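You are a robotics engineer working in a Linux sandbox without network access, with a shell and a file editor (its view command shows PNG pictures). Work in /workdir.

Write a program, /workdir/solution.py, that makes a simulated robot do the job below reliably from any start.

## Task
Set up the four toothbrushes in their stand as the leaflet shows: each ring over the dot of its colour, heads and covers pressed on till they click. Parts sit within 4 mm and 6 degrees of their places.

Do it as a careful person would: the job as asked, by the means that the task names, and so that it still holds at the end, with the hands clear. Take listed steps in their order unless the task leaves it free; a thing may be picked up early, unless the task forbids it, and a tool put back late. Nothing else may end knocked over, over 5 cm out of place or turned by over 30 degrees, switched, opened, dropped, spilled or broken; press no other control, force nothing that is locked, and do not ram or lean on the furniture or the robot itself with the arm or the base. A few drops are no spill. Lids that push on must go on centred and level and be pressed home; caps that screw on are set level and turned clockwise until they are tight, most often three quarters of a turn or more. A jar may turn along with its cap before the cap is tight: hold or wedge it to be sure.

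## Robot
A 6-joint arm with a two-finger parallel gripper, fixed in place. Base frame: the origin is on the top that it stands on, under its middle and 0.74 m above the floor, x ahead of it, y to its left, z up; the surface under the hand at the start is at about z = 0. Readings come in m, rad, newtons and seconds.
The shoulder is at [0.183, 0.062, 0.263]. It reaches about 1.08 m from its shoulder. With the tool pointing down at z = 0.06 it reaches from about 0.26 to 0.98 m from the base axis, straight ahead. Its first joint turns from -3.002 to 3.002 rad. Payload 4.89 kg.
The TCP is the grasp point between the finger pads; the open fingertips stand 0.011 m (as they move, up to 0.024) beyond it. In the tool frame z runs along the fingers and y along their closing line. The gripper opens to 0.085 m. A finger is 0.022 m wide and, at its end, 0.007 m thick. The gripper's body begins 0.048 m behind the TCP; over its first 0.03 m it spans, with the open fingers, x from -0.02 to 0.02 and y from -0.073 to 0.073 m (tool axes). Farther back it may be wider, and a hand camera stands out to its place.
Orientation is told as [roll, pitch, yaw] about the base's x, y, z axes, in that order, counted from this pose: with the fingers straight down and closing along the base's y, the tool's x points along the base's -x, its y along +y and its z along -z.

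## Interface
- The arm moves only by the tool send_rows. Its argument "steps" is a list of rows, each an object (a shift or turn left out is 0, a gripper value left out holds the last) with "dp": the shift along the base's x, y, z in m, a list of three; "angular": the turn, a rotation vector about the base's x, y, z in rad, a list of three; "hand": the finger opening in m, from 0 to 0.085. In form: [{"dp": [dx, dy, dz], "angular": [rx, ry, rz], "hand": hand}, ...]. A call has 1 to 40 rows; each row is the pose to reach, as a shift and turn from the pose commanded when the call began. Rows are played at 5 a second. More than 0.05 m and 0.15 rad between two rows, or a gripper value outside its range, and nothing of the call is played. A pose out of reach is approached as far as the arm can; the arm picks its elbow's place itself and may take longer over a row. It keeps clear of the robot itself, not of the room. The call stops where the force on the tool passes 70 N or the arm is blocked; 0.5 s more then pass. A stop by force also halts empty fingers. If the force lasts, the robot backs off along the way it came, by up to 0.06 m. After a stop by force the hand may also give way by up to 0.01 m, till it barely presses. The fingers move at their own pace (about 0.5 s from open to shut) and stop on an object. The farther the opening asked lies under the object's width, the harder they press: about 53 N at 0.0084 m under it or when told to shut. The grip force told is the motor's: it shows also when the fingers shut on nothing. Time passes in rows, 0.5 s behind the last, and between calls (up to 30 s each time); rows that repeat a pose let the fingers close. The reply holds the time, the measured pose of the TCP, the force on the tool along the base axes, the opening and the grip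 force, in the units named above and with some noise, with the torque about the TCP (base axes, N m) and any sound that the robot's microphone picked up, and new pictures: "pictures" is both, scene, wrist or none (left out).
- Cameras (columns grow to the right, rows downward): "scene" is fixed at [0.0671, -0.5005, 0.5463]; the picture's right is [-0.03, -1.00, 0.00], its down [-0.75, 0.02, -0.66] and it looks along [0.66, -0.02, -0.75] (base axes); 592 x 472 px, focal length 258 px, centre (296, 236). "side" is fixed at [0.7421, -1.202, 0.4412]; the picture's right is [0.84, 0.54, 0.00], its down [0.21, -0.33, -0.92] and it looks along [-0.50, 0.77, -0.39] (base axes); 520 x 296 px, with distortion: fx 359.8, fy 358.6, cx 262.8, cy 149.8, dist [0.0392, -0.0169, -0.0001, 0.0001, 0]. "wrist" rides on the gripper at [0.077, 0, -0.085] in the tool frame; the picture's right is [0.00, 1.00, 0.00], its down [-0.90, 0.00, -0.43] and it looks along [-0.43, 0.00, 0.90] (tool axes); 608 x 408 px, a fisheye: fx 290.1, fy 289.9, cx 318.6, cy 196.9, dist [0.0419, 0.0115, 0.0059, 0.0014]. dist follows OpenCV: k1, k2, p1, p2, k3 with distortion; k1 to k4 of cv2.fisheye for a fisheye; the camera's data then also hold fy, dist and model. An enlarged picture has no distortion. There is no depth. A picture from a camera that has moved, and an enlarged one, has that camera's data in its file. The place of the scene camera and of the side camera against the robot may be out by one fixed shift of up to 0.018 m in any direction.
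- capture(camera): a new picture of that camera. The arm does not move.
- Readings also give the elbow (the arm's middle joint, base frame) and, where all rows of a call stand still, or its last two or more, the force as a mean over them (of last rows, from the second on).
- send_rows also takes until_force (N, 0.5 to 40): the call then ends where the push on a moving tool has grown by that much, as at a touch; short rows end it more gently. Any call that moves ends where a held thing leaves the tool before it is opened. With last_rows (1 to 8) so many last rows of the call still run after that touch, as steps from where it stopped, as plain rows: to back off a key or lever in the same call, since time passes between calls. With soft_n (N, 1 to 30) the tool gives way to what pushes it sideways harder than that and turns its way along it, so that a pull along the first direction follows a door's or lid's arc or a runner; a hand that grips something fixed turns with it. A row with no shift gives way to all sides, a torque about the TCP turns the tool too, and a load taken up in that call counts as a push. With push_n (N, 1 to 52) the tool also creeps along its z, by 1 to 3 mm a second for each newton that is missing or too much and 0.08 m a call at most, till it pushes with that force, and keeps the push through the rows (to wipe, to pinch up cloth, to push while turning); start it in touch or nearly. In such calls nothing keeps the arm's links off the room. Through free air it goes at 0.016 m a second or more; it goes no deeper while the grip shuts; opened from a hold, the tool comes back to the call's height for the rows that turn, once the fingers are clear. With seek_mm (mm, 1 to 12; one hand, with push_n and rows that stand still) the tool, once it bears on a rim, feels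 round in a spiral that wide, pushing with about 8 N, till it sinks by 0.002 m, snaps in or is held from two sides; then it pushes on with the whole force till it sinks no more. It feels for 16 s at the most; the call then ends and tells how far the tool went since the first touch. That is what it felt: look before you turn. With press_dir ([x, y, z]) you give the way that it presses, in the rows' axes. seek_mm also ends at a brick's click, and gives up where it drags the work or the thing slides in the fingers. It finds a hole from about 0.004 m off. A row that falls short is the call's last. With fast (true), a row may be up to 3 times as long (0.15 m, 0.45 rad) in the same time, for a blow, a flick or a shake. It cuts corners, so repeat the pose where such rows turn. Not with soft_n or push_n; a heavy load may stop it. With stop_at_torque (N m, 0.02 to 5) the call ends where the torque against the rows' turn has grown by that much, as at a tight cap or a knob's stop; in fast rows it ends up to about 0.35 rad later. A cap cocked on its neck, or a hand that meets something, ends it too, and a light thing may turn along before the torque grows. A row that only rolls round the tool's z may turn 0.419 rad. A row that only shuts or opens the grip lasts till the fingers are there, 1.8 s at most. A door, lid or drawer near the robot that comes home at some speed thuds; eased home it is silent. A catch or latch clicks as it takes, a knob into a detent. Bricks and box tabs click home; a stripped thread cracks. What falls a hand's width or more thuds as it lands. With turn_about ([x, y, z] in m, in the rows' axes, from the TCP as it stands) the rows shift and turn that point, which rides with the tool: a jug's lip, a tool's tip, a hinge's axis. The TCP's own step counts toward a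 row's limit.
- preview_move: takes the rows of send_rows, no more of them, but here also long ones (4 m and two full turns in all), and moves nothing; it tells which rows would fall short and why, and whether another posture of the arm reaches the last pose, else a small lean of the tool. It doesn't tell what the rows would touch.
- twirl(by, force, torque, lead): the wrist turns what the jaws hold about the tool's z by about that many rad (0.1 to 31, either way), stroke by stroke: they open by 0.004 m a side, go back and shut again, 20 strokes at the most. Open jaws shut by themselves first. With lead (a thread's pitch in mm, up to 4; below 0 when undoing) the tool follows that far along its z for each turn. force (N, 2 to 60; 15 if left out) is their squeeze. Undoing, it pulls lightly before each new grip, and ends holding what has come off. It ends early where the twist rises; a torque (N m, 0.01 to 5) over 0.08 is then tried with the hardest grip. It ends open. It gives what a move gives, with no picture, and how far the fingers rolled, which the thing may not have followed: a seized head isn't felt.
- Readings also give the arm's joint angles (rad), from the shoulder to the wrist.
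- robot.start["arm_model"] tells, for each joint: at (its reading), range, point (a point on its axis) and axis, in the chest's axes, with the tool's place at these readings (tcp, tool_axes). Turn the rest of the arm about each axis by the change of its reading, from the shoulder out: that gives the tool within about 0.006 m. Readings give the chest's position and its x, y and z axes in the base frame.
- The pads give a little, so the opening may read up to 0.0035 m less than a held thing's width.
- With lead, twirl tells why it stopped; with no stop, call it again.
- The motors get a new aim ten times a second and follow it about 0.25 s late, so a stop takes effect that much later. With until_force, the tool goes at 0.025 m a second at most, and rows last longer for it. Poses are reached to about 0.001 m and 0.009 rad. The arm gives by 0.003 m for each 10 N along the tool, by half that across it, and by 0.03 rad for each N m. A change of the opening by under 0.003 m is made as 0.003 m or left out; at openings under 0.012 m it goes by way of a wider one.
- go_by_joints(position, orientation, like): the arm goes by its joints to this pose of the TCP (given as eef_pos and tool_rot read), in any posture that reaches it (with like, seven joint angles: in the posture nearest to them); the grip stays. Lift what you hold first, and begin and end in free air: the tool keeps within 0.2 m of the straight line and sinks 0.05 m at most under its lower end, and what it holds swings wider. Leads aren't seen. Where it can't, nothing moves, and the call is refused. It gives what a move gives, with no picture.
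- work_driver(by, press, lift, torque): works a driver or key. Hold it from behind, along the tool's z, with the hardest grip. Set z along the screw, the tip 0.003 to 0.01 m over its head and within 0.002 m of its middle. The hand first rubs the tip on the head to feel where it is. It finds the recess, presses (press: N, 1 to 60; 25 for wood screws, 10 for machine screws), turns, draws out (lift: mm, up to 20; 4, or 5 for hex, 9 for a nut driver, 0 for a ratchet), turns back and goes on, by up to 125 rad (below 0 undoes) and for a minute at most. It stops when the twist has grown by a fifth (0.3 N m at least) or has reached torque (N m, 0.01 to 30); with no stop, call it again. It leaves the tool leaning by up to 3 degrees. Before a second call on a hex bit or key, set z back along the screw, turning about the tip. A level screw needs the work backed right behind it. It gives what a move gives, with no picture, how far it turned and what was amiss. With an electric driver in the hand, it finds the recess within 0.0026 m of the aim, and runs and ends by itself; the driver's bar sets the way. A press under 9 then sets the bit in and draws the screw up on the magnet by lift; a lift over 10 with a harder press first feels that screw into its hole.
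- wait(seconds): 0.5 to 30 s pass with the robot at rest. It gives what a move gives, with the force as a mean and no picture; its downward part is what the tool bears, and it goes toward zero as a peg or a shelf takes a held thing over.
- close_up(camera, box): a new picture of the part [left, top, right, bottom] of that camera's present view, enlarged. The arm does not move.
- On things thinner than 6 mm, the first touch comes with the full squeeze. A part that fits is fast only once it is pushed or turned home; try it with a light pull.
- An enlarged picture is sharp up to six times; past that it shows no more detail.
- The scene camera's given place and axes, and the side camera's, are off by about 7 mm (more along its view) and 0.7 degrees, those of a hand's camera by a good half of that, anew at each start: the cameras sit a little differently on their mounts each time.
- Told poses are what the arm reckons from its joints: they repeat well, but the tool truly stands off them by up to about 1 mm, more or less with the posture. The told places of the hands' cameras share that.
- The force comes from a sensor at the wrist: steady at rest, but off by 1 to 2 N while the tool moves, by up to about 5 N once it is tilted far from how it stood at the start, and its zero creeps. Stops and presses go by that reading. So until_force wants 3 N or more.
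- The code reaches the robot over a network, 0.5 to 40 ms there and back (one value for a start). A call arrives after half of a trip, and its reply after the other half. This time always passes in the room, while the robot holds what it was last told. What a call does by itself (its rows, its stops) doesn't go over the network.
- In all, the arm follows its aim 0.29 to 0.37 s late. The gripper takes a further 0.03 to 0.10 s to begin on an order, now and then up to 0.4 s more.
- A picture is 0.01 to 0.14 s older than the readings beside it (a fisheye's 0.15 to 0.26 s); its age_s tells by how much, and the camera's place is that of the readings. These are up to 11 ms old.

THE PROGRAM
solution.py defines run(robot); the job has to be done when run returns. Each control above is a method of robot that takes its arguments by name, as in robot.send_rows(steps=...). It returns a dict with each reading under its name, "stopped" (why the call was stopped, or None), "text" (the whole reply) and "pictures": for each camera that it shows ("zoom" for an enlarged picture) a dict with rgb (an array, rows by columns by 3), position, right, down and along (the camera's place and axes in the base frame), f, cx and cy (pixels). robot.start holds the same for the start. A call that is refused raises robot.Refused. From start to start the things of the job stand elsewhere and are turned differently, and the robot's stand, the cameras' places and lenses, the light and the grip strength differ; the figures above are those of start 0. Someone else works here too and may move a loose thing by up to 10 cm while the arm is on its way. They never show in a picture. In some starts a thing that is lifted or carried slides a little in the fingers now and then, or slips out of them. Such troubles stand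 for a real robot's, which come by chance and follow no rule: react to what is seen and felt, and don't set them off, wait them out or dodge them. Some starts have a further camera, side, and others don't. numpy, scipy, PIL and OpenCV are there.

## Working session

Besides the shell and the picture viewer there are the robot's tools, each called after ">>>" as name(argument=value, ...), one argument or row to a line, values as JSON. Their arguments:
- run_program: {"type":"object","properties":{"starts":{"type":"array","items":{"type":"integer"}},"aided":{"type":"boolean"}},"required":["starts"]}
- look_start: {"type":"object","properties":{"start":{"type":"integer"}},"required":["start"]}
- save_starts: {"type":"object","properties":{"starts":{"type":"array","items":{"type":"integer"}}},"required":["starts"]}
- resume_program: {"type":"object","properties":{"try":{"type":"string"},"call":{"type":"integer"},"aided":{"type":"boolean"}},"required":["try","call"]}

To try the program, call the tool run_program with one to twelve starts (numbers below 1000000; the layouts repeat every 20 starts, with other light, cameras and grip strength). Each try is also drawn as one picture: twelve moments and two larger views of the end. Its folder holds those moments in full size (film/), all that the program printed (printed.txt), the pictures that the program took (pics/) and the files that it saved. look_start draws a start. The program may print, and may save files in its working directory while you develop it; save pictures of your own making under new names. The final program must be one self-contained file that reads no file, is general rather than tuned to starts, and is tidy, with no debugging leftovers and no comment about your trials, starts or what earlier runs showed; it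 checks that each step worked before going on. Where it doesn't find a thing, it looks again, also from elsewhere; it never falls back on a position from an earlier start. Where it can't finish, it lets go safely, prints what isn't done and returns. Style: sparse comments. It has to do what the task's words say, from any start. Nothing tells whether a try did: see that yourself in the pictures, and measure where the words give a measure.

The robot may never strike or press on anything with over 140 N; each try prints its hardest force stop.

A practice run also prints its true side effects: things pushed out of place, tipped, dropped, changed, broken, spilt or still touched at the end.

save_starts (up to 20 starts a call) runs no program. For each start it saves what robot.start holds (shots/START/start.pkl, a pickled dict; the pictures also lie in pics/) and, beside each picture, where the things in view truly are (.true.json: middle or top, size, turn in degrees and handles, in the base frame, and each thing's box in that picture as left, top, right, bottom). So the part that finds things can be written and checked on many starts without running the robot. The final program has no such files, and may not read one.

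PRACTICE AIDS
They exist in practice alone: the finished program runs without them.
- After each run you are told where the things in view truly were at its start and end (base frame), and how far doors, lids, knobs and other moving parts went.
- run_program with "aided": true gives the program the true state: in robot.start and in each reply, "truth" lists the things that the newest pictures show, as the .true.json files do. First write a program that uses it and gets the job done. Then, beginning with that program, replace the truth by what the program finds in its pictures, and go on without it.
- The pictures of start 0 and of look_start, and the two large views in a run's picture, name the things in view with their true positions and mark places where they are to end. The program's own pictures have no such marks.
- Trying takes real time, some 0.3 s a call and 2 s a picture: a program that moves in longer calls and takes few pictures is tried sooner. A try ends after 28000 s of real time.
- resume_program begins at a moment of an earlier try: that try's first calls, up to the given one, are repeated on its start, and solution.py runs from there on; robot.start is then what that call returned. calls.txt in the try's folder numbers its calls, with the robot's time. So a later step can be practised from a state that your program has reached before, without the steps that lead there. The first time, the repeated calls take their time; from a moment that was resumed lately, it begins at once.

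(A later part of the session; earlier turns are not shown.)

```bash
cd /workdir && cat src/a_head.py src/b_geom.py src/c_shapes.py src/e_room.py src/f_arm.py
```

```text
"""Sets up four toothbrushes in their stand: handles, rings, heads, covers."""
import itertools
from contextlib import suppress
from dataclasses import dataclass

import cv2
import numpy as np
from scipy.interpolate import interp1d
from scipy.optimize import least_squares
from scipy.spatial.transform import Rotation

MM = 0.001
DEG = np.pi / 180
X, Y, Z = np.eye(3)
DOWN = np.diag([-1.0, 1.0, -1.0])


# ---------------------------------------------------------------- geometry

def unit(v):
    return v / np.maximum(np.linalg.norm(v, axis=-1, keepdims=True), 1e-12)


def wrap(angle):
    return (angle + np.pi) % (2 * np.pi) - np.pi


def turn(vector):
    return cv2.Rodrigues(np.asarray(vector, float))[0]


def turn_of(matrix):
    return Rotation.from_matrix(matrix).as_rotvec()


def tool_axes(yaw, lean=0.0, roll=0.0):
    return turn(Z * yaw) @ turn(Y * lean) @ turn(X * roll) @ DOWN


def tool_angles(axes):
    return Rotation.from_matrix(axes @ DOWN).as_euler('ZYX')


class Pose:
    """A rigid placement. A part's origin is its foot, z its axis and x its face."""

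    def __init__(self, p=(0, 0, 0), R=np.eye(3)):
        self.p, self.R = np.array(p, float), R

    def __call__(self, points):
        return np.asarray(points) @ self.R.T + self.p

    def __matmul__(self, other):
        return Pose(self(other.p), self.R @ other.R)

    def inverse(self):
        return Pose(-self.R.T @ self.p, self.R.T)

    def shifted(self, by):
        return Pose(self.p + by, self.R)

    def spun(self, angle):
        return Pose(self.p, self.R @ turn(Z * angle))

    def at(self, height):
        return self.p + self.R[:, 2] * height

    def swung(self, pivot, vector):
        R = turn(vector)
        return Pose(pivot + R @ (self.p - pivot), R @ self.R)

    @property
    def yaw(self):
        return np.arctan2(self.R[1, 0], self.R[0, 0])

    @property
    def heading(self):
        """The direction in which z leans."""
        return np.arctan2(self.R[1, 2], self.R[0, 2])

    @property
    def tilt(self):
        return np.arccos(np.clip(self.R[2, 2], -1, 1))


def upright(point, yaw=0.0):
    return Pose(point, turn(Z * yaw))


def apart(a, b):
    """How far two poses differ, a turn counting as the way of a point 3 cm out."""
    return np.linalg.norm(a.p - b.p) + 0.03 * np.linalg.norm(turn_of(a.R @ b.R.T))


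def lattice(reach, step, axes=(X, Y)):
    ticks = np.arange(-np.floor(reach / step), np.floor(reach / step) + 1) * step
    return np.array(list(itertools.product(ticks, repeat=len(axes)))) @ np.array(axes)


def combine(*shifts):
    """Every sum of one shift from each list."""
    return sum(np.array(column) for column in zip(*itertools.product(*shifts)))


# ---------------------------------------------------------------- the parts (mm)

# The stand and the trays face along x, like the parts in them.
HOLES = np.array([(0, y, 8) for y in (-90, -30, 30, 90)]) * MM
DOTS = HOLES[:, None] + np.array([(31.5, 0, 28.2), (-31.5, 0, 28.2)]) * MM
SIDE_DOTS = HOLES[:, None] + np.array([(38, 0, 10), (-38, 0, 10)]) * MM
STAND_HALF, TRAY_HALF = np.array([38, 125]) * MM, np.array([75, 125]) * MM
TRAY_FLOOR, TRAY_RIM, TRAY_WALL, CUP_TOP, TALLEST = np.array([4.4, 11.6, 2.4, 24, 208]) * MM
BACK_ROW, FRONT_ROW = (np.array([(x, y, 4.4) for y in (-90, -30, 30, 90)]) * MM for x in (-38, 38))
COLOURS = {'blue': (75, 135, 210), 'pink': (230, 135, 170), 'green': (90, 180, 95), 'orange': (240, 135, 45)}


class Shape:
    """Round pieces (foot, axis, length, r0, r1, bore), circles and lines, in a thing's frame."""

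    def __init__(self, length, radius, clear=False):
        self.length, self.radius, self.clear = length * MM, radius * MM, clear
        self.pieces, self.circles, self.lines = [], [], []

    def piece(self, z0, z1, r0, r1=None, bore=0.0, foot=(0, 0, 0), axis=Z):
        r1 = r0 if r1 is None else r1
        self.pieces.append(((foot + axis * z0) * MM, axis, (z1 - z0) * MM, r0 * MM, r1 * MM, bore * MM))

    def circle(self, z, r, foot=(0, 0, 0), axis=Z, weight=1.0):
        self.circles.append(((foot + axis * z) * MM, axis, r * MM, weight))

    def rectangle(self, z, half, corner):
        for a, b, side in ((0, 1, 1), (0, 1, -1), (1, 0, 1), (1, 0, -1)):
            ends = np.full((2, 3), float(z))
            ends[:, a], ends[:, b] = (corner - half[a], half[a] - corner), side * half[b]
            self.lines.append(ends * MM)


def make_stand():
    s = Shape(36, 0, clear=True)
    for dot in DOTS.reshape(-1, 3):
        s.circle(0, 4.6, dot / MM)
    return s


def make_tray():
    s = Shape(11.6, 0, clear=True)
    s.rectangle(11.6, TRAY_HALF / MM, 16)
    s.rectangle(11.6, (TRAY_HALF - TRAY_WALL) / MM, 16)
    return s


def make_handle():
    s = Shape(147, 13.6)
    for piece in ((0, 83, 13.6), (83, 112, 13.6, 13), (112, 117, 10.2), (117, 118, 10.2, 9.2),
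                  (118, 126, 5.5), (126, 127, 5.5, 4.5), (127, 146.2, 2), (146.2, 147, 2, 1.35)):
        s.piece(*piece)
    for z, r in ((112, 13), (117, 10.2), (118, 9.2), (126, 5.5), (127, 4.5)):
        s.circle(z, r)
    s.circle(146.2, 2, weight=3)
    s.circle(147, 1.35, weight=3)
    return s


def make_ring():
    s = Shape(8.3, 9.35)
    s.piece(0, 8.3, 9.35, bore=5.95)
    for z, r in itertools.product((0, 8.3), (5.95, 9.35)):
        s.circle(z, r)
    return s


def make_stem(foot_weight):
    """As much of a head as looks the same from all sides."""
    s = Shape(65.5, 6.6)
    for piece in ((0, 23, 6.6), (23, 30, 6.6, 5.35), (30, 37, 5.35, 4.3), (37, 43.5, 4.3, 3.4), (43.5, 54, 3.4)):
        s.piece(*piece)
    s.circle(0, 6.6, weight=foot_weight)
    return s


def make_head():
    s, disc = make_stem(3), np.array([0, 0, 58.6])
    s.piece(-2.7, 1.95, 6.5, foot=disc, axis=X)
    s.circle(-2.7, 6.5, disc, X, weight=1.5)
    s.circle(1.95, 6.5, disc, X, weight=1.5)
    for count, r in ((11, 4.37), (5, 1.82)):
        for a in np.arange(count) * 2 * np.pi / count:
            foot = disc + r * np.array([0, np.cos(a), np.sin(a)])
            s.piece(1.95, 7.9, 1.0, foot=foot, axis=X)
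            s.circle(7.9, 1.0, foot, X, weight=0.5)
    return s


def make_cover():
    s = Shape(86, 13, clear=True)
    s.piece(0, 84.5, 12.95)
    s.piece(0, 82.4, 10.6)
    for z, r, weight in ((0, 12.95, 1), (0, 10.6, 1), (82.5, 10.55, 2), (84.6, 12.55, 1.5), (86.1, 10.2, 1)):
        s.circle(z, r, weight=weight)
    return s


STAND, TRAY, STEM = make_stand(), make_tray(), make_stem(1)
SHAPES = {'handle': make_handle(), 'ring': make_ring(), 'head': make_head(), 'cover': make_cover()}


def laid(shape):
    """The pose of a shape that lies along x with its middle over the origin."""
    return Pose((-shape.length / 2, 0, shape.radius), turn(Y * np.pi / 2))


def finger_tip(opening):
    """How far the fingertips stand beyond the TCP."""
    return np.sqrt((57.5 * MM) ** 2 - (opening / 2 - 5.5 * MM) ** 2) - 33 * MM


# ---------------------------------------------------------------- room for the hand

class Block:
    """An upright prism with a rounded rectangle for its plan; with `wall`, only a wall that thick."""

    def __init__(self, place, half, corner, top, wall=None):
        self.place, self.half, self.corner, self.top, self.wall = place, np.array(half), corner, top, wall

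    def beside(self, points):
        q = np.abs(((points - self.place.p) @ self.place.R)[..., :2]) - self.half + self.corner
        way = np.linalg.norm(np.maximum(q, 0), axis=-1) + np.minimum(q.max(-1), 0) - self.corner
        return np.maximum(way, -way - self.wall) if self.wall else way


def post(point, radius, top):
    return Block(upright(point), (radius, radius), radius, top)


def clearance(points, blocks):
    """The least distance from the points to the blocks; the last two axes are points and xyz."""
    least = np.full(points.shape[:-2], np.inf)
    for block in blocks:
        least = np.minimum(least, np.maximum(block.beside(points), points[..., 2] - block.top).min(-1))
    return least


def rise_needed(points, blocks, margin):
    """How far the points must rise to pass over the blocks."""
    rise = np.full(points.shape[:-2], -np.inf)
    for block in blocks:
        under = np.where(block.beside(points) < margin, block.top - points[..., 2], -np.inf)
        rise = np.maximum(rise, under.max(-1))
    return rise


def hand_points(opening):
    """Points on the fingers, the gripper's body, the camera and the wrist, in the tool frame."""
    w, tip = opening / 2 / MM, finger_tip(opening) / MM
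    levels = ((0, w, w + 7, 11), (6, w, w + 7, 11), (13, w, w + 8, 11), (22, w, w + 13, 11),
              (36, w, w + 27, 13), (50, w, w + 34, 16), (70, 0, (w + 104) / 2, 19), (86, 0, 70, 20))
    points = [(x, side * y, tip - back) for back, inner, outer, half in levels for side in (1, -1)
              for y in np.linspace(inner, outer, 4 if back < 10 else 2 + back // 18)
              for x in np.linspace(-half, half, 7 if back < 10 else 3)]
    points += [(40 * np.cos(a), 40 * np.sin(a), z) for a in np.arange(12) * np.pi / 6 for z in (-90, -130, -180)]
    for profile in (((45, -108), (60, -90), (88, -76), (100, -98)), ((-30, -76), (-57, -76), (-57, -120))):
        points += [(x, y, z) for x, z in np.linspace(profile[:-1], profile[1:], 4).reshape(-1, 2)
                   for y in np.linspace(-22, 22, 6)]
    return np.array(points) * MM


def body_points(shape, pose):
    """Points on a part's hull."""
    a = np.arange(8) * np.pi / 4
    return pose([(shape.radius * np.cos(t), shape.radius * np.sin(t), z)
                 for t in a for z in np.linspace(0, shape.length, 5)])


# ---------------------------------------------------------------- the arm

class Trouble(Exception):
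    """A step did not work."""


class Dropped(Trouble):
    """The held part left the fingers."""


class HemmedIn(Trouble):
    """The hand has no room to take the part where it is."""


class Missing(Trouble):
    """A search of the whole top did not find the part."""


class Arm:
    SHIFT_STEP, TURN_STEP = MM, 0.5 * DEG

    def __init__(self, robot):
        self.robot = robot
        start, model = robot.start, robot.start['arm_model']
        self.moving = [i for i, axis in enumerate(model['axis']) if np.any(axis)]
        chest = Pose(start['chest position'], np.array(start['chest axes']).T)
        self.rest = np.array(model['at'])[self.moving]
        self.limits = np.array(model['range'])[self.moving].T
        self.pivots = chest(np.array(model['point'])[self.moving])
        self.axes = unit(np.array(model['axis'])[self.moving]) @ chest.R.T
        self.rest_tool = chest @ Pose(model['tcp'], np.array(model['tool_axes']).T)
        self.mount, self.opening, self.clicks = np.zeros(6), min(start['gripper_width'], 0.085), 0
        self.read(start)
        self.aim = self.tool
        self.eye = View(start['pictures']['wrist'])
        self.eye_in_tool = self.tool.inverse() @ self.eye.told

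    def read(self, reply):
        self.tool = Pose(reply['eef_pos'], Rotation.from_euler('xyz', reply['tool_rot']).as_matrix() @ DOWN)
        self.joints = np.array(reply['joint angles'])[self.moving]
        self.force = np.array(reply['contact_force'])
        self.width, self.stopped = reply['gripper_width'], reply.get('stopped')
        self.clicks += any(word in str(reply.get('heard')) for word in ('snap', 'click'))
        return reply

    def chain(self, joints):
        """The tool's pose, its Jacobian and the joints' places at these joint angles."""
        R, p, pivots, axes = np.eye(3), np.zeros(3), [], []
        for pivot, axis, angle in zip(self.pivots, self.axes, joints - self.rest):
            pivots.append(R @ pivot + p)
            axes.append(R @ axis)
            R = R @ turn(axis * angle)
            p = pivots[-1] - R @ pivot
        tool, pivots, axes = Pose(p, R) @ self.rest_tool, np.array(pivots), np.array(axes)
        return tool, np.hstack([np.cross(axes, tool.p - pivots), axes]).T, pivots

    def solve(self, goal):
        """The joint angles for a pose, or None where the arm cannot comfortably take it."""
        bearing = np.arctan2(*(goal.p - self.pivots[0])[1::-1])
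        joints = np.array([bearing - 0.2, 0.3, 1.5, 1.8, np.pi / 2, 0.0])
        joints[5] = joints[0] - tool_angles(goal.R)[0]
        low, high = self.limits[0] + 0.06, self.limits[1] - 0.06
        low[2], high[2] = low[2] + 0.22, high[2] - 0.035
        for _ in range(25):
            tool, jacobian, _ = self.chain(joints)
            error = np.r_[goal.p - tool.p, turn_of(goal.R @ tool.R.T)]
            if np.abs(error).max() < 5e-4:
                joints[5] = wrap(joints[5])
                return joints if low[5] < joints[5] < high[5] else None
            step = np.linalg.solve(jacobian.T @ jacobian + 1e-5 * np.eye(6), jacobian.T @ error)
            joints = joints + step / max(1.0, 2 * np.abs(step).max())
            joints[:5] = np.clip(joints[:5], low[:5], high[:5])
        return None

    def easy_yaw(self, point):
        """The yaw that leaves the last joint in the middle of its range there."""
        return np.arctan2(*(point - self.pivots[0])[1::-1]) - 0.2

    def within_reach(self, point):
        return 0.2 < np.linalg.norm((point - self.pivots[0])[:2]) < 1.05

    def reaches(self, *poses):
        """Whether the arm can take all the poses; near its own base the robot is asked about the last."""
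        if any(self.solve(pose) is None for pose in poses):
            return False
        goal = poses[-1]
        if np.linalg.norm((goal.p - self.pivots[0])[:2]) > 0.33:
            return True
        rows = [{'dp': (pose.p - self.aim.p).tolist(), 'angular': turn_of(pose.R @ self.aim.R.T).tolist()} for pose in poses[-2:]]
        return 'fall short' not in self.robot.preview_move(steps=rows)['text']

    def send(self, poses, **options):
        """Plays the poses as rows. Returns the reply."""
        while True:
            turns = [turn_of(pose.R @ self.aim.R.T) for pose in poses[:40]]
            count = next((i for i, t in enumerate(turns) if np.linalg.norm(t) > 2.8), len(turns))
            rows = [{'dp': (pose.p - self.aim.p).tolist(), 'angular': t.tolist(), 'hand': self.opening}
                    for pose, t in zip(poses[:count], turns)]
            try:
                reply = self.read(self.robot.send_rows(steps=rows, **options))
            except self.robot.Refused as refusal:
                raise Trouble('the arm refused a move') from refusal
            self.aim, poses = poses[count - 1], poses[count:]
            if reply['stopped'] or (poses and np.linalg.norm(self.aim.p - self.tool.p) > 0.01):
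                self.aim, poses = self.tool, []
            if 'left the tool' in (reply['stopped'] or ''):
                raise Dropped('it slipped out of the fingers')
            if not poses:
                return reply

    def follow(self, corners, step=0.04, hold=2, **options):
        """Goes through the poses by straight lines; tells whether it got to the last."""
        poses, last = [], self.aim
        for corner in corners:
            twist = turn_of(corner.R @ last.R.T)
            count = int(max(np.linalg.norm(corner.p - last.p) / step, np.linalg.norm(twist) / 0.14)) + 1
            poses += [Pose(last.p + (corner.p - last.p) * t, turn(twist * t) @ last.R)
                      for t in np.arange(1, count + 1) / count]
            last = corner
        reply = self.send(poses + [last] * hold, **options)
        self.aim = self.tool
        return not reply['stopped'] and np.linalg.norm(self.tool.p - last.p) < 4 * MM

    def unwind(self, point, height=0.47):
        """Where straight lines get nowhere: rises, and goes by the joints into its usual posture over the point."""
        self.follow([self.tool.shifted(Z * max(0.0, height - self.tool.p[2]))])
        yaw = self.easy_yaw(point)
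        goal, like = Pose([*point[:2], height], tool_axes(yaw)), np.zeros(7)
        if self.tool.p[2] > height - 0.05 and self.solve(goal) is not None:
            like[self.moving] = self.solve(goal)
            with suppress(self.robot.Refused):
                self.read(self.robot.go_by_joints(position=goal.p.tolist(), orientation=[0, 0, yaw], like=like.tolist()))
            self.aim = self.tool

    def settle(self, goal, lever):
        """Puts the point `lever` of the tool exactly in place. The arm moves in whole steps of
        shift and turn, so a slight tilt makes up what lies between two shifts."""
        for gain in (1, 0.75, 0.75):
            twist = turn_of(goal.R @ self.tool.R.T)
            turns = np.vstack([np.zeros(3), np.round(twist / self.TURN_STEP) + lattice(1, 1)]) * self.TURN_STEP
            left = goal(lever) - self.tool(lever) - np.cross(turns, self.tool.R @ lever)
            shifts = np.round(left / self.SHIFT_STEP) * self.SHIFT_STEP
            cost = np.hypot(np.linalg.norm((left - shifts)[:, :2], axis=1), 0.012 * np.linalg.norm(turns - twist, axis=1))
            best = cost.argmin()
            if cost[0] < cost[best] + 0.1 * MM and not shifts[0, :2].any() and abs(shifts[0, 2]) < 1.5 * MM:
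                return
            self.shift(gain * shifts[best], gain * turns[best])

    def shift(self, by, twist=np.zeros(3)):
        return self.send([Pose(self.aim.p + by, turn(twist) @ self.aim.R)] * 2)

    def grip(self, opening):
        self.opening = opening
        self.send([self.aim] * 3)

    def picture(self, points=None):
        """A wrist picture, enlarged round the points if any are given."""
        if points is None:
            picture = self.robot.capture(camera='wrist')['pictures']['wrist']
        else:
            self.eye.told = self.tool @ self.eye_in_tool
            pixels = self.eye.remount(self.mount).project(points)
            half = np.clip(np.ptp(pixels, axis=0).max() / 2 + 6, 34, 200)
            middle = np.clip((pixels.min(0) + pixels.max(0)) / 2, half, self.eye.size - half)
            box = [int(v) for v in (*(middle - half), *(middle + half))]
            picture = self.robot.close_up(camera='wrist', box=box)['pictures']['zoom']
        return View(picture, self.mount, self.tool, self.width)
```

```bash
cd /workdir && cat src/d_view.py src/g_find.py; cat dbg.py x_drop.py plan.py
```

```text
# ---------------------------------------------------------------- pictures

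class View:
    """A picture with its camera; `mount` corrects the told place and axes of the camera."""

    def __init__(self, picture, mount=np.zeros(6), tool=None, opening=0.0):
        self.rgb = np.ascontiguousarray(picture['rgb'])
        self.tool, self.opening = tool, opening
        u, _, vt = np.linalg.svd(np.array([picture[k] for k in ('right', 'down', 'along')], float))
        self.told = Pose(picture['position'], (u @ vt).T)
        self.focal = np.array([picture['f'], picture.get('fy', picture['f'])])
        self.centre = np.array([picture['cx'], picture['cy']]) - 0.5
        self.model, self.dist = picture.get('model'), picture.get('dist')
        self.size = np.array(self.rgb.shape[1::-1])
        self.tone = np.sqrt(self.rgb.astype(np.float32) + 6)
        self.heed, self.slopes = np.ones(self.rgb.shape[:2], np.float32), {}
        self.remount(mount)

    def remount(self, mount):
        self.pose = self.told @ Pose(mount[3:], turn(mount[:3]))
        return self

    def project(self, points):
        q = (np.asarray(points) - self.pose.p) @ self.pose.R
        r = np.maximum(np.hypot(q[..., 0], q[..., 1]), 1e-9)
        if self.model == 'fisheye':
            t = np.arctan2(r, q[..., 2])
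            gain = t * np.polyval([*self.dist[3::-1], 1], t * t) / r
        else:
            gain = 1 / np.maximum(q[..., 2], 1e-6)
            if self.dist is not None:
                gain = gain * np.polyval([self.dist[1], self.dist[0], 1], np.minimum(r * gain, 1.2) ** 2)
        return q[..., :2] * gain[..., None] * self.focal + self.centre

    def inside(self, pixels, border=2):
        return ((pixels >= border) & (pixels <= self.size - 1 - border)).all(-1)

    def scale(self, point):
        """Pixels for each metre at that point."""
        across = unit(np.cross(point - self.pose.p, self.pose.R[:, 1])) * MM
        return np.linalg.norm(self.project(point + across) - self.project(point)) / MM

    def overlook(self, points):
        """From now on, edges within the hull of these points do not count."""
        hull = cv2.convexHull(self.project(points).round().astype(np.int32))
        cv2.fillConvexPoly(self.heed, hull, 0)
        cv2.polylines(self.heed, [hull], True, 0, 4)
        self.slopes.clear()

    def colours(self, points):
        return sample(self.rgb, self.project(points)).astype(float)

    def behind_fingers(self, points):
        if self.tool is None:
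            return np.zeros(points.shape[:-1], bool)
        w, tip = self.opening / 2, finger_tip(self.opening)
        eye = self.tool.inverse()(self.pose.p)
        ray = self.tool.inverse()(points) - eye
        ray[np.abs(ray) < 1e-9] = 1e-9
        hidden = np.zeros(points.shape[:-1], bool)
        boxes = [((-0.012, w + 0.0002, tip - 0.039), (0.012, w + 0.012, tip + 0.001)),
                 ((-0.02, w + 0.002, -0.08), (0.02, w + 0.05, tip - 0.038)),
                 ((-0.01, w + 0.002, tip - 0.04), (0.01, w + 0.022, tip - 0.012)),
                 ((-0.03, 0, -0.1), (0.03, 0.07, -0.06))]
        for (low, high), side in itertools.product(boxes, (1, -1)):
            t = (np.array([low, high])[:, None] * (1, side, 1) - eye) / ray.reshape(-1, 3)
            enter, leave = t.min(0).max(-1), t.max(0).min(-1)
            hidden |= ((enter < leave) & (enter < 1) & (leave > 0)).reshape(hidden.shape)
        return hidden


def sample(image, pixels):
    flat = pixels.reshape(-1, 2).astype(np.float32)
    rows = np.resize(flat, (len(flat) // 1024 + 1, 1024, 2))
    out = cv2.remap(image, rows, None, cv2.INTER_LINEAR)
    return out.reshape(-1, *image.shape[2:])[:len(flat)].reshape(*pixels.shape[:-1], *image.shape[2:])


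def hidden_by(shape, pose, points, eye):
    """Which of the points the shape hides from the eye."""
    if shape.clear:
        return np.zeros(len(points), bool)
    start = pose.inverse()(points)
    ray = unit(pose.inverse()(eye) - start)
    foot, axis, length, r0, r1, bore = (np.array(column) for column in zip(*shape.pieces))
    offset = start[:, None] - foot
    s, ds = (offset * axis).sum(-1), ray @ axis.T + 1e-12
    offset, across = offset - s[..., None] * axis, ray[:, None] - ds[..., None] * axis
    a, b = (across ** 2).sum(-1) + 1e-12, (offset * across).sum(-1)

    def chord(radius):
        root = np.sqrt(np.maximum(b * b - a * ((offset ** 2).sum(-1) - radius ** 2), 0))
        return (-b - root) / a, (-b + root) / a

    ends = np.array([0.05 * MM - s, length - 0.05 * MM - s]) / ds
    enter, leave = chord(np.minimum(r0, r1) - 0.05 * MM)
    enter, leave = np.maximum(np.maximum(enter, ends.min(0)), 0), np.minimum(leave, ends.max(0))
    free = chord(bore + 0.05 * MM)
    through = (bore > 0) & (free[0] <= enter) & (leave <= free[1])
    return ((enter < leave) & ~through).any(-1)


def outline(shape, pose, view, others=()):
    """The edges that the view should show: points, their pixels, normals there and weights."""
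    eye = pose.inverse()(view.pose.p)
    points, tangents, weights = [], [], []
    for centre, axis, r, weight in shape.circles:
        a = np.linspace(0, 2 * np.pi, int(np.clip(r * 5000, 8, 40)), endpoint=False)[:, None]
        u = unit(np.cross(axis, eye - centre))
        v = np.cross(axis, u)
        points.append(centre + r * (np.cos(a) * u + np.sin(a) * v))
        tangents.append(np.cos(a) * v - np.sin(a) * u)
        weights.append(np.full(len(a), weight))
    for a, b in shape.lines:
        points.append(np.linspace(a, b, 30))
        tangents.append(np.tile(unit(b - a), (30, 1)))
        weights.append(np.ones(30))
    for foot, axis, length, r0, r1, _ in shape.pieces:
        along = (eye - foot) @ axis
        towards = eye - foot - along * axis
        cosine = (r0 + (r1 - r0) * along / length) / np.linalg.norm(towards)
        if abs(cosine) > 0.9 or length < 2 * MM:
            continue
        count = int(np.clip(length / (2 * MM), 3, 22))
        t = (np.arange(count)[:, None] + 0.5) / count
        for side in (1, -1):
            out = cosine * unit(towards) + side * np.sqrt(1 - cosine ** 2) * np.cross(axis, unit(towards))
            line = length * axis + (r1 - r0) * out
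            points.append(foot + r0 * out + t * line)
            tangents.append(np.tile(unit(line), (count, 1)))
            weights.append(np.full(count, 1.5 if r0 > 1.5 * MM else 0.5))
    points, tangents, weights = pose(np.vstack(points)), np.vstack(tangents) @ pose.R.T, np.hstack(weights)
    pixels = view.project(points)
    keep = view.inside(pixels, 6) & ~view.behind_fingers(points)
    for other, place in [(shape, pose), *others]:
        keep &= ~hidden_by(other, place, points, view.pose.p)
    along = unit(view.project(points[keep] + tangents[keep] * 0.1 * MM) - pixels[keep])
    return points[keep], pixels[keep], along[:, ::-1] * (1, -1), weights[keep]


def edge_strength(view, pixels, normals, blur):
    """0 to 1: how clear an edge with that normal lies at each pixel."""
    blur = round(blur, 1)
    if blur not in view.slopes:
        smooth = cv2.GaussianBlur(view.tone, (0, 0), blur)
        gx, gy = (cv2.Sobel(smooth, cv2.CV_32F, *d, scale=blur / 8) for d in ((1, 0), (0, 1)))
        tensor = np.dstack([(gx * gx).sum(2), (gx * gy).sum(2), (gy * gy).sum(2)])
        view.slopes[blur] = tensor * view.heed[..., None], max(6 * np.median(tensor[..., 0] + tensor[..., 2]), 0.003)
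    tensor, floor = view.slopes[blur]
    xx, xy, yy = np.moveaxis(sample(tensor, pixels), -1, 0)
    nx, ny = normals[..., 0], normals[..., 1]
    energy = np.maximum(xx * nx * nx + 2 * xy * nx * ny + yy * ny * ny, 0)
    return energy / (xx + yy + floor) * energy / (xx + yy + 1e-9), energy


def search(shape, poses, shifts, views, blur, others=()):
    """The pose and shift whose outline lies best on the pictures' edges, and its score."""
    best = (poses[0], 0.0)
    for pose in poses:
        scores = np.zeros(len(shifts))
        for view in views:
            points, _, normals, weights = outline(shape, pose, view, others)
            if len(points) >= 12:
                sigma = max(1.0, blur * view.scale(pose.at(shape.length / 2)))
                clarity, _ = edge_strength(view, view.project(points + shifts[:, None]), normals, sigma)
                scores += clarity @ weights / weights.sum() / len(views)
        if scores.max() > best[1]:
            best = (pose.shifted(shifts[scores.argmax()]), scores.max())
    return best


def nearest_edges(view, pixels, normals, reach):
    """For each pixel, the way along its normal to the likeliest edge, and that edge's clarity."""
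    steps = np.linspace(-2, 2, 33) * reach
    clarity, energy = edge_strength(view, pixels[:, None] + steps[:, None] * normals[:, None],
                                    normals[:, None], float(np.clip(round(reach / 3), 1, 3)))
    left, mid, right = energy[:, :-2], energy[:, 1:-1], energy[:, 2:]
    peaks = (mid > left) & (mid >= right)
    merit = peaks * clarity[:, 1:-1] * mid ** 0.25 * np.exp(-0.5 * (steps[1:-1] / reach) ** 2)
    i, k = np.arange(len(pixels)), merit.argmax(1)
    bend = np.minimum(left[i, k] - 2 * mid[i, k] + right[i, k], -1e-9)
    way = steps[k + 1] + np.clip(0.5 * (left[i, k] - right[i, k]) / bend, -1, 1) * (steps[1] - steps[0])
    return way, clarity[i, k + 1] * peaks[i, k]


def refine(shape, pose, views, spread, prior=None, frame=np.eye(3), others=()):
    """Fits the outline to the edges. `spread` is how far the pose may lie from the prior:
    three shifts and three turns along the frame's axes. Returns the pose and the share that fits."""
    prior, share = prior or pose, 0.0
    for reach in np.array([1.0, 0.7, 0.5, 0.35, 0.25, 0.2, 0.2]) * MM:
        rows, ways, trust, counts = [], [], [], []
        for view in views:
            points, pixels, normals, weights = outline(shape, pose, view, others)
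            if len(points) < 12:
                continue
            scale = view.scale(pose.at(shape.length / 2))
            way, clarity = nearest_edges(view, pixels, normals, max(reach * scale, 1.0))
            slope = np.stack([((view.project(points + 0.1 * MM * e) - pixels) * normals).sum(1)
                              for e in np.eye(3)], 1) / (0.1 * MM * scale)
            rows.append(np.hstack([slope @ frame, np.cross(points - pose.p, slope) @ frame]))
            ways.append(way / scale)
            trust.append(clarity * weights / weights.sum())
            counts.append(np.full(len(way), max(reach, 1.0 / scale)))
        if not rows:
            return pose, 0.0
        rows, ways, trust, width = np.vstack(rows), np.hstack(ways), np.hstack(trust), np.hstack(counts)
        off = np.r_[(pose.p - prior.p) @ frame, turn_of(pose.R @ prior.R.T) @ frame]
        pull, step = 1 / np.array(spread) ** 2, np.zeros(6)
        for _ in range(4):
            fitting = trust / (1 + (2 * (ways - rows @ step) / width) ** 2) ** 2
            w = fitting * 30 / (width / 2) ** 2
            step = np.linalg.solve(rows.T * w @ rows + np.diag(pull), rows.T @ (w * ways) - pull * off)
        pose = Pose(pose.p + frame @ step[:3], turn(frame @ step[3:]) @ pose.R)
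        share = (trust * (np.abs(ways - rows @ step) < width)).sum() / len(views)
    return pose, share


# ---------------------------------------------------------------- finding things

def top_view(view, middle, reach, step):
    """The picture laid onto the level plane through `middle`: places, colours and which are in sight."""
    ticks = np.arange(-reach, reach, step)
    places = middle + ticks[None, :, None] * X + ticks[:, None, None] * Y
    pixels = view.project(places)
    ahead = (places - view.pose.p) @ view.pose.R[:, 2] > 0
    return places, sample(view.rgb, pixels).astype(np.float32), view.inside(pixels) & ahead


def peaks_of(score, spacing, count):
    score, found = score.copy(), []
    for _ in range(count):
        at = np.unravel_index(score.argmax(), score.shape)
        found.append(at)
        cv2.circle(score, (int(at[1]), int(at[0])), int(spacing), -1e9, -1)
    return found


def find_slabs(view, shape, count):
    """Rough places of the dark stand or of the blue trays on the wooden top, with their merit."""
    step, along = 5 * MM, view.pose.R[:, 2]
    middle = (view.pose.p + unit(along * (1, 1, 0) + 1e-9) * 0.3) * (1, 1, 0) + Z * shape.length * 0.7
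    places, rgb, seen = top_view(view, middle, 0.8, step)
    blueness = (rgb[..., 2] - rgb[..., 0]) / (rgb[..., 2] + rgb[..., 0] + 20)
    light = rgb.sum(-1) / 3
    wood = seen & (blueness < -0.12) & (light > 50)
    if wood.sum() < 500:
        return []
    if shape is STAND:
        half, own = STAND_HALF, (light < 0.72 * np.median(light[wood])) & (np.abs(blueness) < 0.15) & (light > 12)
    else:
        half, own = TRAY_HALF, (blueness > 0.04) & (light > 0.4 * np.median(light[wood]))
    own, wood = (own & seen).astype(np.float32), wood.astype(np.float32)
    ticks = np.arange(-36, 37) * step
    patch = ticks[None, :, None] * X + ticks[:, None, None] * Y
    yaws, scores = np.arange(-90, 90, 4) * DEG, []
    for yaw in yaws:
        way = Block(upright((0, 0, 0), yaw), half, 14 * MM, 0).beside(patch)
        inner, rim = ((mask / mask.sum()).astype(np.float32) for mask in (way < 0, (way > 0) & (way < 0.03)))
        scores.append(cv2.filter2D(own, -1, inner) * cv2.filter2D(1 + wood - own, -1, rim) / 2)
    best, which = np.max(scores, 0), np.argmax(scores, 0)
    return [(best[at], upright(places[at] * (1, 1, 0), yaws[which[at]])) for at in peaks_of(best, 0.12 / step, count)]


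def fit_level(shape, guess, view, reach, swing, others=(), step=2 * MM):
    """Fits the stand or a tray near the guess. Returns the pose and the share that fits."""
    poses = [guess.spun(a) for a in lattice(swing, step / 0.08, [(1,)])[:, 0]]
    pose, _ = search(shape, poses, lattice(reach, step), [view], 0.6 * step, others)
    return refine(shape, pose, [view], (0.02, 0.02, 1e-4, 1e-4, 1e-4, 0.1), others=others)


def fit_dots(guess, view, reach, swing):
    """Fits the stand's dots freely, as a camera that sits wrongly would show them."""
    ray = unit(guess.p - view.pose.p)
    poses = [guess.spun(a).shifted(ray * depth) for a in lattice(swing, 1.5 * DEG, [(1,)])[:, 0]
             for depth in np.arange(-24, 25, 8) * MM]
    pose, _ = search(STAND, poses, lattice(reach, 2 * MM), [view], 1.2 * MM)
    return refine(STAND, pose, [view], (0.02, 0.02, 0.02, 0.05, 0.05, 0.1))


def best_spin(shape, pose, views, swing):
    """A head's pose, spun within the swing to where its bristles fit best."""
    if shape is not SHAPES['head']:
        return pose
    poses = [pose.spun(a) for a in lattice(swing, 4 * DEG, [(1,)])[:, 0]]
    return search(shape, poses, lattice(MM, 0.5 * MM, pose.R.T[:2]), views, 0.3 * MM)[0]


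def fit_lying(shape, guess, views, others):
    """Fits a lying part to two views, either end first. Returns the pose and the share that fits."""
    rough, half, fits = STEM if shape is SHAPES['head'] else shape, shape.length / 2, []
    for start in (guess, guess.swung(guess.at(half), Z * np.pi)):
        along = start.R[:, 2]
        shifts = combine(lattice(0.3 * shape.length + 0.004, 1.5 * MM, [along]), lattice(0.012, MM, [np.cross(Z, along)]))
        pose, _ = search(rough, [start.swung(start.at(half), Z * a) for a in np.arange(-10, 11, 1.25) * DEG],
                         shifts, views[:1], 0.7 * MM, others)
        ray = unit(views[0].pose.p - pose.at(half))
        pitch = unit(np.cross(ray, pose.R[:, 2]))
        shifts = combine(np.arange(-8, 30)[:, None] * MM * ray, lattice(6 * MM, MM, [pose.R[:, 2]]))
        pose, _ = search(rough, [pose.swung(pose.at(half), pitch * a) for a in np.arange(-30, 31, 1.5) * DEG],
                         shifts, views, 0.6 * MM, others)
        spread = (0.01, 0.01, 0.01, 0.1, 0.1, 1e-4)
        pose, _ = refine(rough, pose, views, spread, frame=pose.R, others=others)
        shifts = combine(lattice(1.2 * MM, 0.4 * MM, pose.R.T[:2]), lattice(4 * MM, 0.4 * MM, pose.R.T[2:]))
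        fits.append(search(shape, [best_spin(shape, pose, views, np.pi)], shifts, views, 0.3 * MM, others))
    pose, _ = max(fits, key=lambda fit: fit[1])
    return refine(shape, pose, views, spread, frame=pose.R, others=others)


def see_button(pose, view):
    """The handle's pose spun to where its dark button shows, or None.
    The button stands proud, so only its upper rim keeps its place in a view from above."""
    eye = pose.inverse()(view.pose.p)
    spins = np.arctan2(eye[1], eye[0]) + np.arange(-60, 61) * DEG
    spin, height, r, a = np.meshgrid(spins, np.arange(91.5, 103, 0.5), (3.5, 4, 5, 5.5),
                                     np.linspace(10, 170, 13) * DEG, indexing='ij')
    bearing = spin + r * np.cos(a) / 13.3
    points = pose(np.stack([13.3 * np.cos(bearing), 13.3 * np.sin(bearing), height + r * np.sin(a)], -1) * MM)
    light = view.colours(points).sum(-1) + 10
    inner, outer = light[:, :, :2].sum(2), light[:, :, 2:].sum(2)
    contrast = (outer - inner) / (outer + inner) * view.inside(view.project(points)).all(2)
    best = np.unravel_index(contrast.mean(-1).argmax(), contrast.shape[:2])
    return pose.spun(spins[best[0]]) if np.quantile(contrast[best], 0.25) > 0.14 else None


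def tint(rgb):
    rgb = np.log(np.asarray(rgb, float) + 8)
    return rgb[..., ::2] - rgb[..., 1:2]


def read_dots(stand, view):
    """The stand's pose, facing the side that has blue on the left, and each hole's colour with its tint."""
    patch = lattice(2 * MM, MM)
    tints = tint(np.median(view.colours(stand(DOTS)[:, :, None] + patch).reshape(4, -1, 3), axis=1))
    grey = tint(np.median(view.colours(stand(DOTS * (0.7, 0.65, 1)).reshape(-1, 1, 3) + patch), axis=(0, 1)))
    likeness = {name: unit(tints - grey) @ unit(tint(rgb)) for name, rgb in COLOURS.items()}
    order = max(itertools.permutations(COLOURS), key=lambda names: sum(likeness[n][i] for i, n in enumerate(names)))
    if min(likeness[n][i] for i, n in enumerate(order)) < 0.7:
        return stand, None
    dots = list(zip(order, tints))
    return (stand, dict(dots)) if order.index('blue') < 2 else (stand.spun(np.pi), dict(dots[::-1]))


def calibrate(sightings, stand):
    """The wrist camera's mount and the stand's pose from (view, pixels of the dots) seen from all round."""
    def placed(x):
        return stand.shifted(x[6:9]).spun(x[9])

    def misses(x):
        dots = placed(x)(DOTS.reshape(-1, 3))
        return np.hstack([(view.remount(x[:6]).project(dots) - pixels).ravel() / view.scale(stand.p) / MM
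                          for view, pixels in sightings] + [x[:3] / 0.03, x[3:6] / 0.03])

    fit = least_squares(misses, np.zeros(10), loss='soft_l1', f_scale=0.3, x_scale=MM)
    return fit.x[:6], placed(fit.x)


def ring_colour(pose, view, dots):
    points = outline(SHAPES['ring'], pose, view)[0]
    middle = pose.at(SHAPES['ring'].length / 2)
    radial = points - middle - ((points - middle) @ pose.R[:, 2:]) * pose.R[:, 2]
    seen = unit(np.median(tint(view.colours(points - radial + unit(radial) * 7.6 * MM)), axis=0))
    return max(dots, key=lambda name: seen @ unit(dots[name]))


def ring_blobs(view, middle, reach, colour):
    """Places that show a ring of that tint, the likeliest first."""
    places, rgb, seen = top_view(view, middle * (1, 1, 0) + Z * 0.01, reach, MM)
    along, across = np.moveaxis(tint(rgb) @ np.array([unit(colour), unit(colour)[::-1] * (1, -1)]).T, -1, 0)
    alike = np.clip(along / np.linalg.norm(colour), 0, 1.1) ** 2 * np.exp(-(across / 0.25) ** 2) * seen
    alike *= sample(view.heed, view.project(places))
    r = np.hypot(*np.mgrid[-20:21, -20:21])
    inner, outer = ((mask / mask.sum()).astype(np.float32) for mask in ((r > 4) & (r < 9), (r > 13) & (r < 20)))
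    score = cv2.filter2D(alike.astype(np.float32), -1, inner - 1.2 * outer)
    return [places[at] for at in peaks_of(score, 15, 4) if score[at] > 0.15]
# ---- development wrapper: records calls, pictures and fits
import pickle as _pk, time as _tm, traceback as _tb
np.set_printoptions(precision=1,suppress=True,linewidth=220)
_L=[]; _S=dict(truth=None,t=0,n=0,job=None,depth=0,cpu=_tm.process_time())
_F=open('trace.txt','w')
def _say(*a): print('%3d'%_S['n'],' '*_S['depth'],*a,file=_F); _F.flush()
def _show(p): return '%s yaw %.1f tilt %.1f'%(p.p*1000,p.yaw/DEG,p.tilt/DEG) if p else None
_K={}
def _watch(T,at=None):
    j=_S['job']
    for t in T:
        c=np.array(t['centre']); known=_K.setdefault(t['name'],[])
        if j and j.held and j.held.name in t['name'] and at is not None and np.linalg.norm(c-at)<np.linalg.norm(j.in_hand.at(j.held.shape.length/2))+0.01: continue
        if not any(np.linalg.norm(c-k)<0.004 for k in known):
            known.append(c)
            if _S['n']>0 and not (j and j.stand and c[2]>0.07 and np.linalg.norm((j.stand(HOLES)-c)[:,:2],axis=1).min()<0.005 and t['tilt']<5): _say('NEW',t['name'],c*1000,t['yaw'],t['tilt'])
class _Robot:
    def __init__(s,r): s.Refused=r.Refused; s.r=r; s.start=r.start; _S['truth']=r.start.get('truth'); _watch(_S['truth'] or [])
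    def __getattr__(s,n):
        def f(**k):
            r=getattr(s.r,n)(**k); _S['n']+=1
            if r.get('truth'): _S['truth']=r['truth']; _watch(r['truth'],np.array(r.get('eef_pos') or (_S['job'].arm.tool.p if _S['job'] else [0,0,0])))
            if n=='send_rows':
                _say('.',len(k['steps']),'rows',np.array(r['eef_pos'])*1000,'F',np.array(r['contact_force']),'w %.1f'%(r['gripper_width']*1000),r.get('heard') or '',(r['stopped'] or '')[:70])
            if n in('capture','close_up'):
                pic=list(r['pictures'].values())[0]; j=_S['job']
                _L.append(dict(pic={a:b for a,b in pic.items() if a!='rgb'},png=cv2.imencode('.jpg',pic['rgb'][...,::-1],[1,97,cv2.IMWRITE_JPEG_SAMPLING_FACTOR,cv2.IMWRITE_JPEG_SAMPLING_FACTOR_444])[1].tobytes(),n=_S['n'],truth=_S['truth'],camera=k['camera'],fits=[],mount=j.arm.mount,tool=(j.arm.tool.p,j.arm.tool.R),width=j.arm.width,held=j.held and (j.held.name,j.in_hand.p.copy(),j.in_hand.R)))
                _say('picture',len(_L)-1)
            return r
        return f
_refine=refine
def refine(shape,pose,views,spread,*a,**k):
    out=_refine(shape,pose,views,spread,*a,**k)
    name=next(n for n,s in {**SHAPES,'stand':STAND,'tray':TRAY,'stem':STEM}.items() if s is shape)
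    mid=out[0].at(shape.length/2); T=[t for t in _S['truth'] or [] if name.replace('stem','head') in t['name']]; extra=''
    if T:
        t=min(T,key=lambda t:np.linalg.norm(t['centre']-mid)); extra='| err %s yaw %.1f (tilt %s)'%((mid-t['centre'])*1000,wrap(out[0].yaw+np.pi/2-t['yaw']*DEG)/DEG,t['tilt'])
    _say('fit',name,_show(out[0]),'share %.2f'%out[1],extra)
    if _L: _L[-1]['fits'].append((name,out[0].p,out[0].R,out[1]))
    return out
_calibrate=calibrate
def calibrate(*a):
    out=_calibrate(*a); _say('mount',out[0][:3]/DEG,out[0][3:]*1000,_show(out[1])); return out
def _brief(x):
    if isinstance(x,Part): return (x.colour or '')+x.name
    if isinstance(x,Pose): return _show(x)
    if isinstance(x,View): return ''
    if isinstance(x,list): return [_brief(y) for y in x]
    if isinstance(x,float): return '%.4f'%x
    if isinstance(x,np.ndarray): return x*1000
    return x
def _trace(name):
    f=getattr(Job,name)
    def g(s,*a,**k):
        _S['job']=s; _say('>',name,*[_brief(x) for x in a if not isinstance(x,Pose)]); _S['depth']+=1
        try:
            out=f(s,*a,**k)
            if name=='plan_grip': _say('= grip',out.p*1000,tool_angles(out.R)/DEG)
            elif out is not None: _say('=',_brief(out))
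            return out
        except Trouble as e:
            _say('!',repr(e)); raise
        finally: _S['depth']-=1
    setattr(Job,name,g)
for _n,_f in [*vars(Scout).items(),*vars(Job).items()]:
    if callable(_f) and _n not in ('hull','bodies','is_taken','can_stand_up','is_over','is_open','open_spots','build','report','find_face','is_on','do_step','misturns','links_clear','parking','hover','sits_right','go_up','loose_things','__init__','blocks','others','route','travel','viewpoint','look_at','overview','guesses','fence','furnish','floor','home','room','rise','member','height','fixed_views','best_spin','choose') and not _n.startswith('_'): _trace(_n)
_run=run
def run(robot):
    t=_tm.time()
    try: _run(_Robot(robot))
    except Exception: print(_tb.format_exc()[-200:]); _say(_tb.format_exc())
    finally:
        _pk.dump(_L,open('log.pkl','wb')); print('real %.0f s, cpu %.0f s, pictures %d'%(_tm.time()-t,_tm.process_time()-_S['cpu'],len(_L)))
_see_button=see_button
def see_button(pose,view):
    out=_see_button(pose,view); T=[t for t in _S['truth'] or [] if 'handle' in t['name']]
    t=T and min(T,key=lambda t:np.linalg.norm(t['centre']-pose.at(0.0735)))
    _say('button',out and '%.1f'%(out.yaw/DEG),'err %.1f'%(wrap(out.yaw+np.pi/2-t['yaw']*DEG)/DEG) if out and t else ''); return out
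# ---- development wrapper: lets parts go on the way
_rng=np.random.default_rng(SEED); _done=set(); _send=Arm.send; _put=Job.put; _plan=dict(left=None)
def _put2(s,part,place):
    key=(part.name,place)
    if key not in _done and _rng.random()<ODDS[part.name]:
        _plan['left']='lift' if _rng.random()<LIFT else 'carry'
    _done.add(key); _plan['calls']=0
    try: return _put(s,part,place)
    finally: _plan['left']=None
def _send2(s,poses,**o):
    if _plan['left']:
        _plan['calls']+=1
        if _plan['calls']==(1 if _plan['left']=='lift' else 2):
            k=int(_rng.integers(1,max(2,len(poses)-1))); k=k if _plan['left']!='lift' else max(k,min(3,len(poses)-2)); wob=np.r_[_rng.uniform(-WOB,WOB,2),0]*(_plan['left']=='lift'); poses=[p.shifted(wob*(i>=k-1)) for i,p in enumerate(poses)]; _plan['left']=None; job=_S['job']; poses=poses[:k+3]
            rows=[{'dp':(p.p-s.aim.p).tolist(),'angular':turn_of(p.R@s.aim.R.T).tolist(),'hand':s.opening if i<k else job.held.kind.width+0.006} for i,p in enumerate(poses)]
            _say('LET GO',job.held.name,'row',k,poses[k].p*1000)
            try: s.read(s.robot.send_rows(steps=rows))
            except s.robot.Refused: return _send(s,poses,**o)
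            s.aim=s.tool
            raise Dropped('test drop')
    return _send(s,poses,**o)
Job.put=_put2; Arm.send=_send2
_run2=run
def run(robot):
    global _rng
    _rng=np.random.default_rng(SEED+int(robot.start['pictures']['scene']['rgb'][::7,::7].sum())); _run2(robot)
from dev import *
import json,sys,time
class Fake:
    def __init__(s,n): s.start=pickle.load(open(f'/workdir/shots/{n}/start.pkl','rb'))
    def preview_move(s,steps): return {'text':'ok'}
def job_of(n):
    j=Job(Fake(n)); T={}
    for cam in ('scene','wrist','side'):
        try:
            for t in json.load(open(f'/workdir/shots/{n}/pics/000_{cam}.true.json'))['things']: T[(t['name'],*t['centre'])]=t
        except FileNotFoundError: pass
    T=list(T.values()); get=lambda k:[t for t in T if k in t['name']]
    st=get('stand')[0]; j.stand=upright(np.array(st['centre'])*(1,1,0),(st['yaw']-90)*DEG)
    j.dots={c:tint(np.array(v)) for c,v in COLOURS.items()}
    trays=[]
    for k,x in (('handle',0.038),('head',-0.038)):
        f=upright(np.mean([t['centre'] for t in get(k)],0)*(1,1,0),(get(k)[0]['yaw']-90)*DEG); trays.append(f.shifted(f.R[:,0]*x))
    j.furnish(*trays)
    for r in j.parts[-4:]:
        p=np.array(get(r.colour)[0]['centre']); r.pose,r.lost=upright([*p[:2],j.floor(p)],j.trays[0].yaw),False
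    return j
if __name__=='__main__':
  for n in map(int,sys.argv[1:]) if sys.argv[1:] else range(20):
    j=job_of(n); out=[]
    for name in KINDS:
        for place,colour in enumerate(j.dots):
            free=[p for p in j.parts if p.name==name and p.place is None and p.colour in (None,colour)]
            part=min(free,key=lambda p:np.linalg.norm(p.pose.p-j.stand.p)); goal=j.home(part,place)
            try:
                g=j.plan_grip(part,goal); a=tool_angles(g.R)/DEG
                s='%s%d:%d/%d/%d r%.0f'%(name[0].upper() if name=='handle' else name[0],place,round(a[0]),round(a[1]),round(g.inverse()(Z*(part.kind.low+part.kind.high)/2)[0]*1000),min(99,j.room([part.pose@g],part,part.pose)[0]*1000))
                j.held,j.in_hand=part,g.inverse()
                if not part.kind.faced: goal=goal.spun(j.best_turn(part,goal))
                s+=',%.0f'%min(99,j.room([goal@g],part,goal)[0]*1000)
            except Trouble as e: s='%s%d:FAIL(%s)'%(name,place,str(e)[:12])
            out.append(s); j.held=None; part.pose,part.place=j.home(part,place),place
    print(n,' '.join(out))
```

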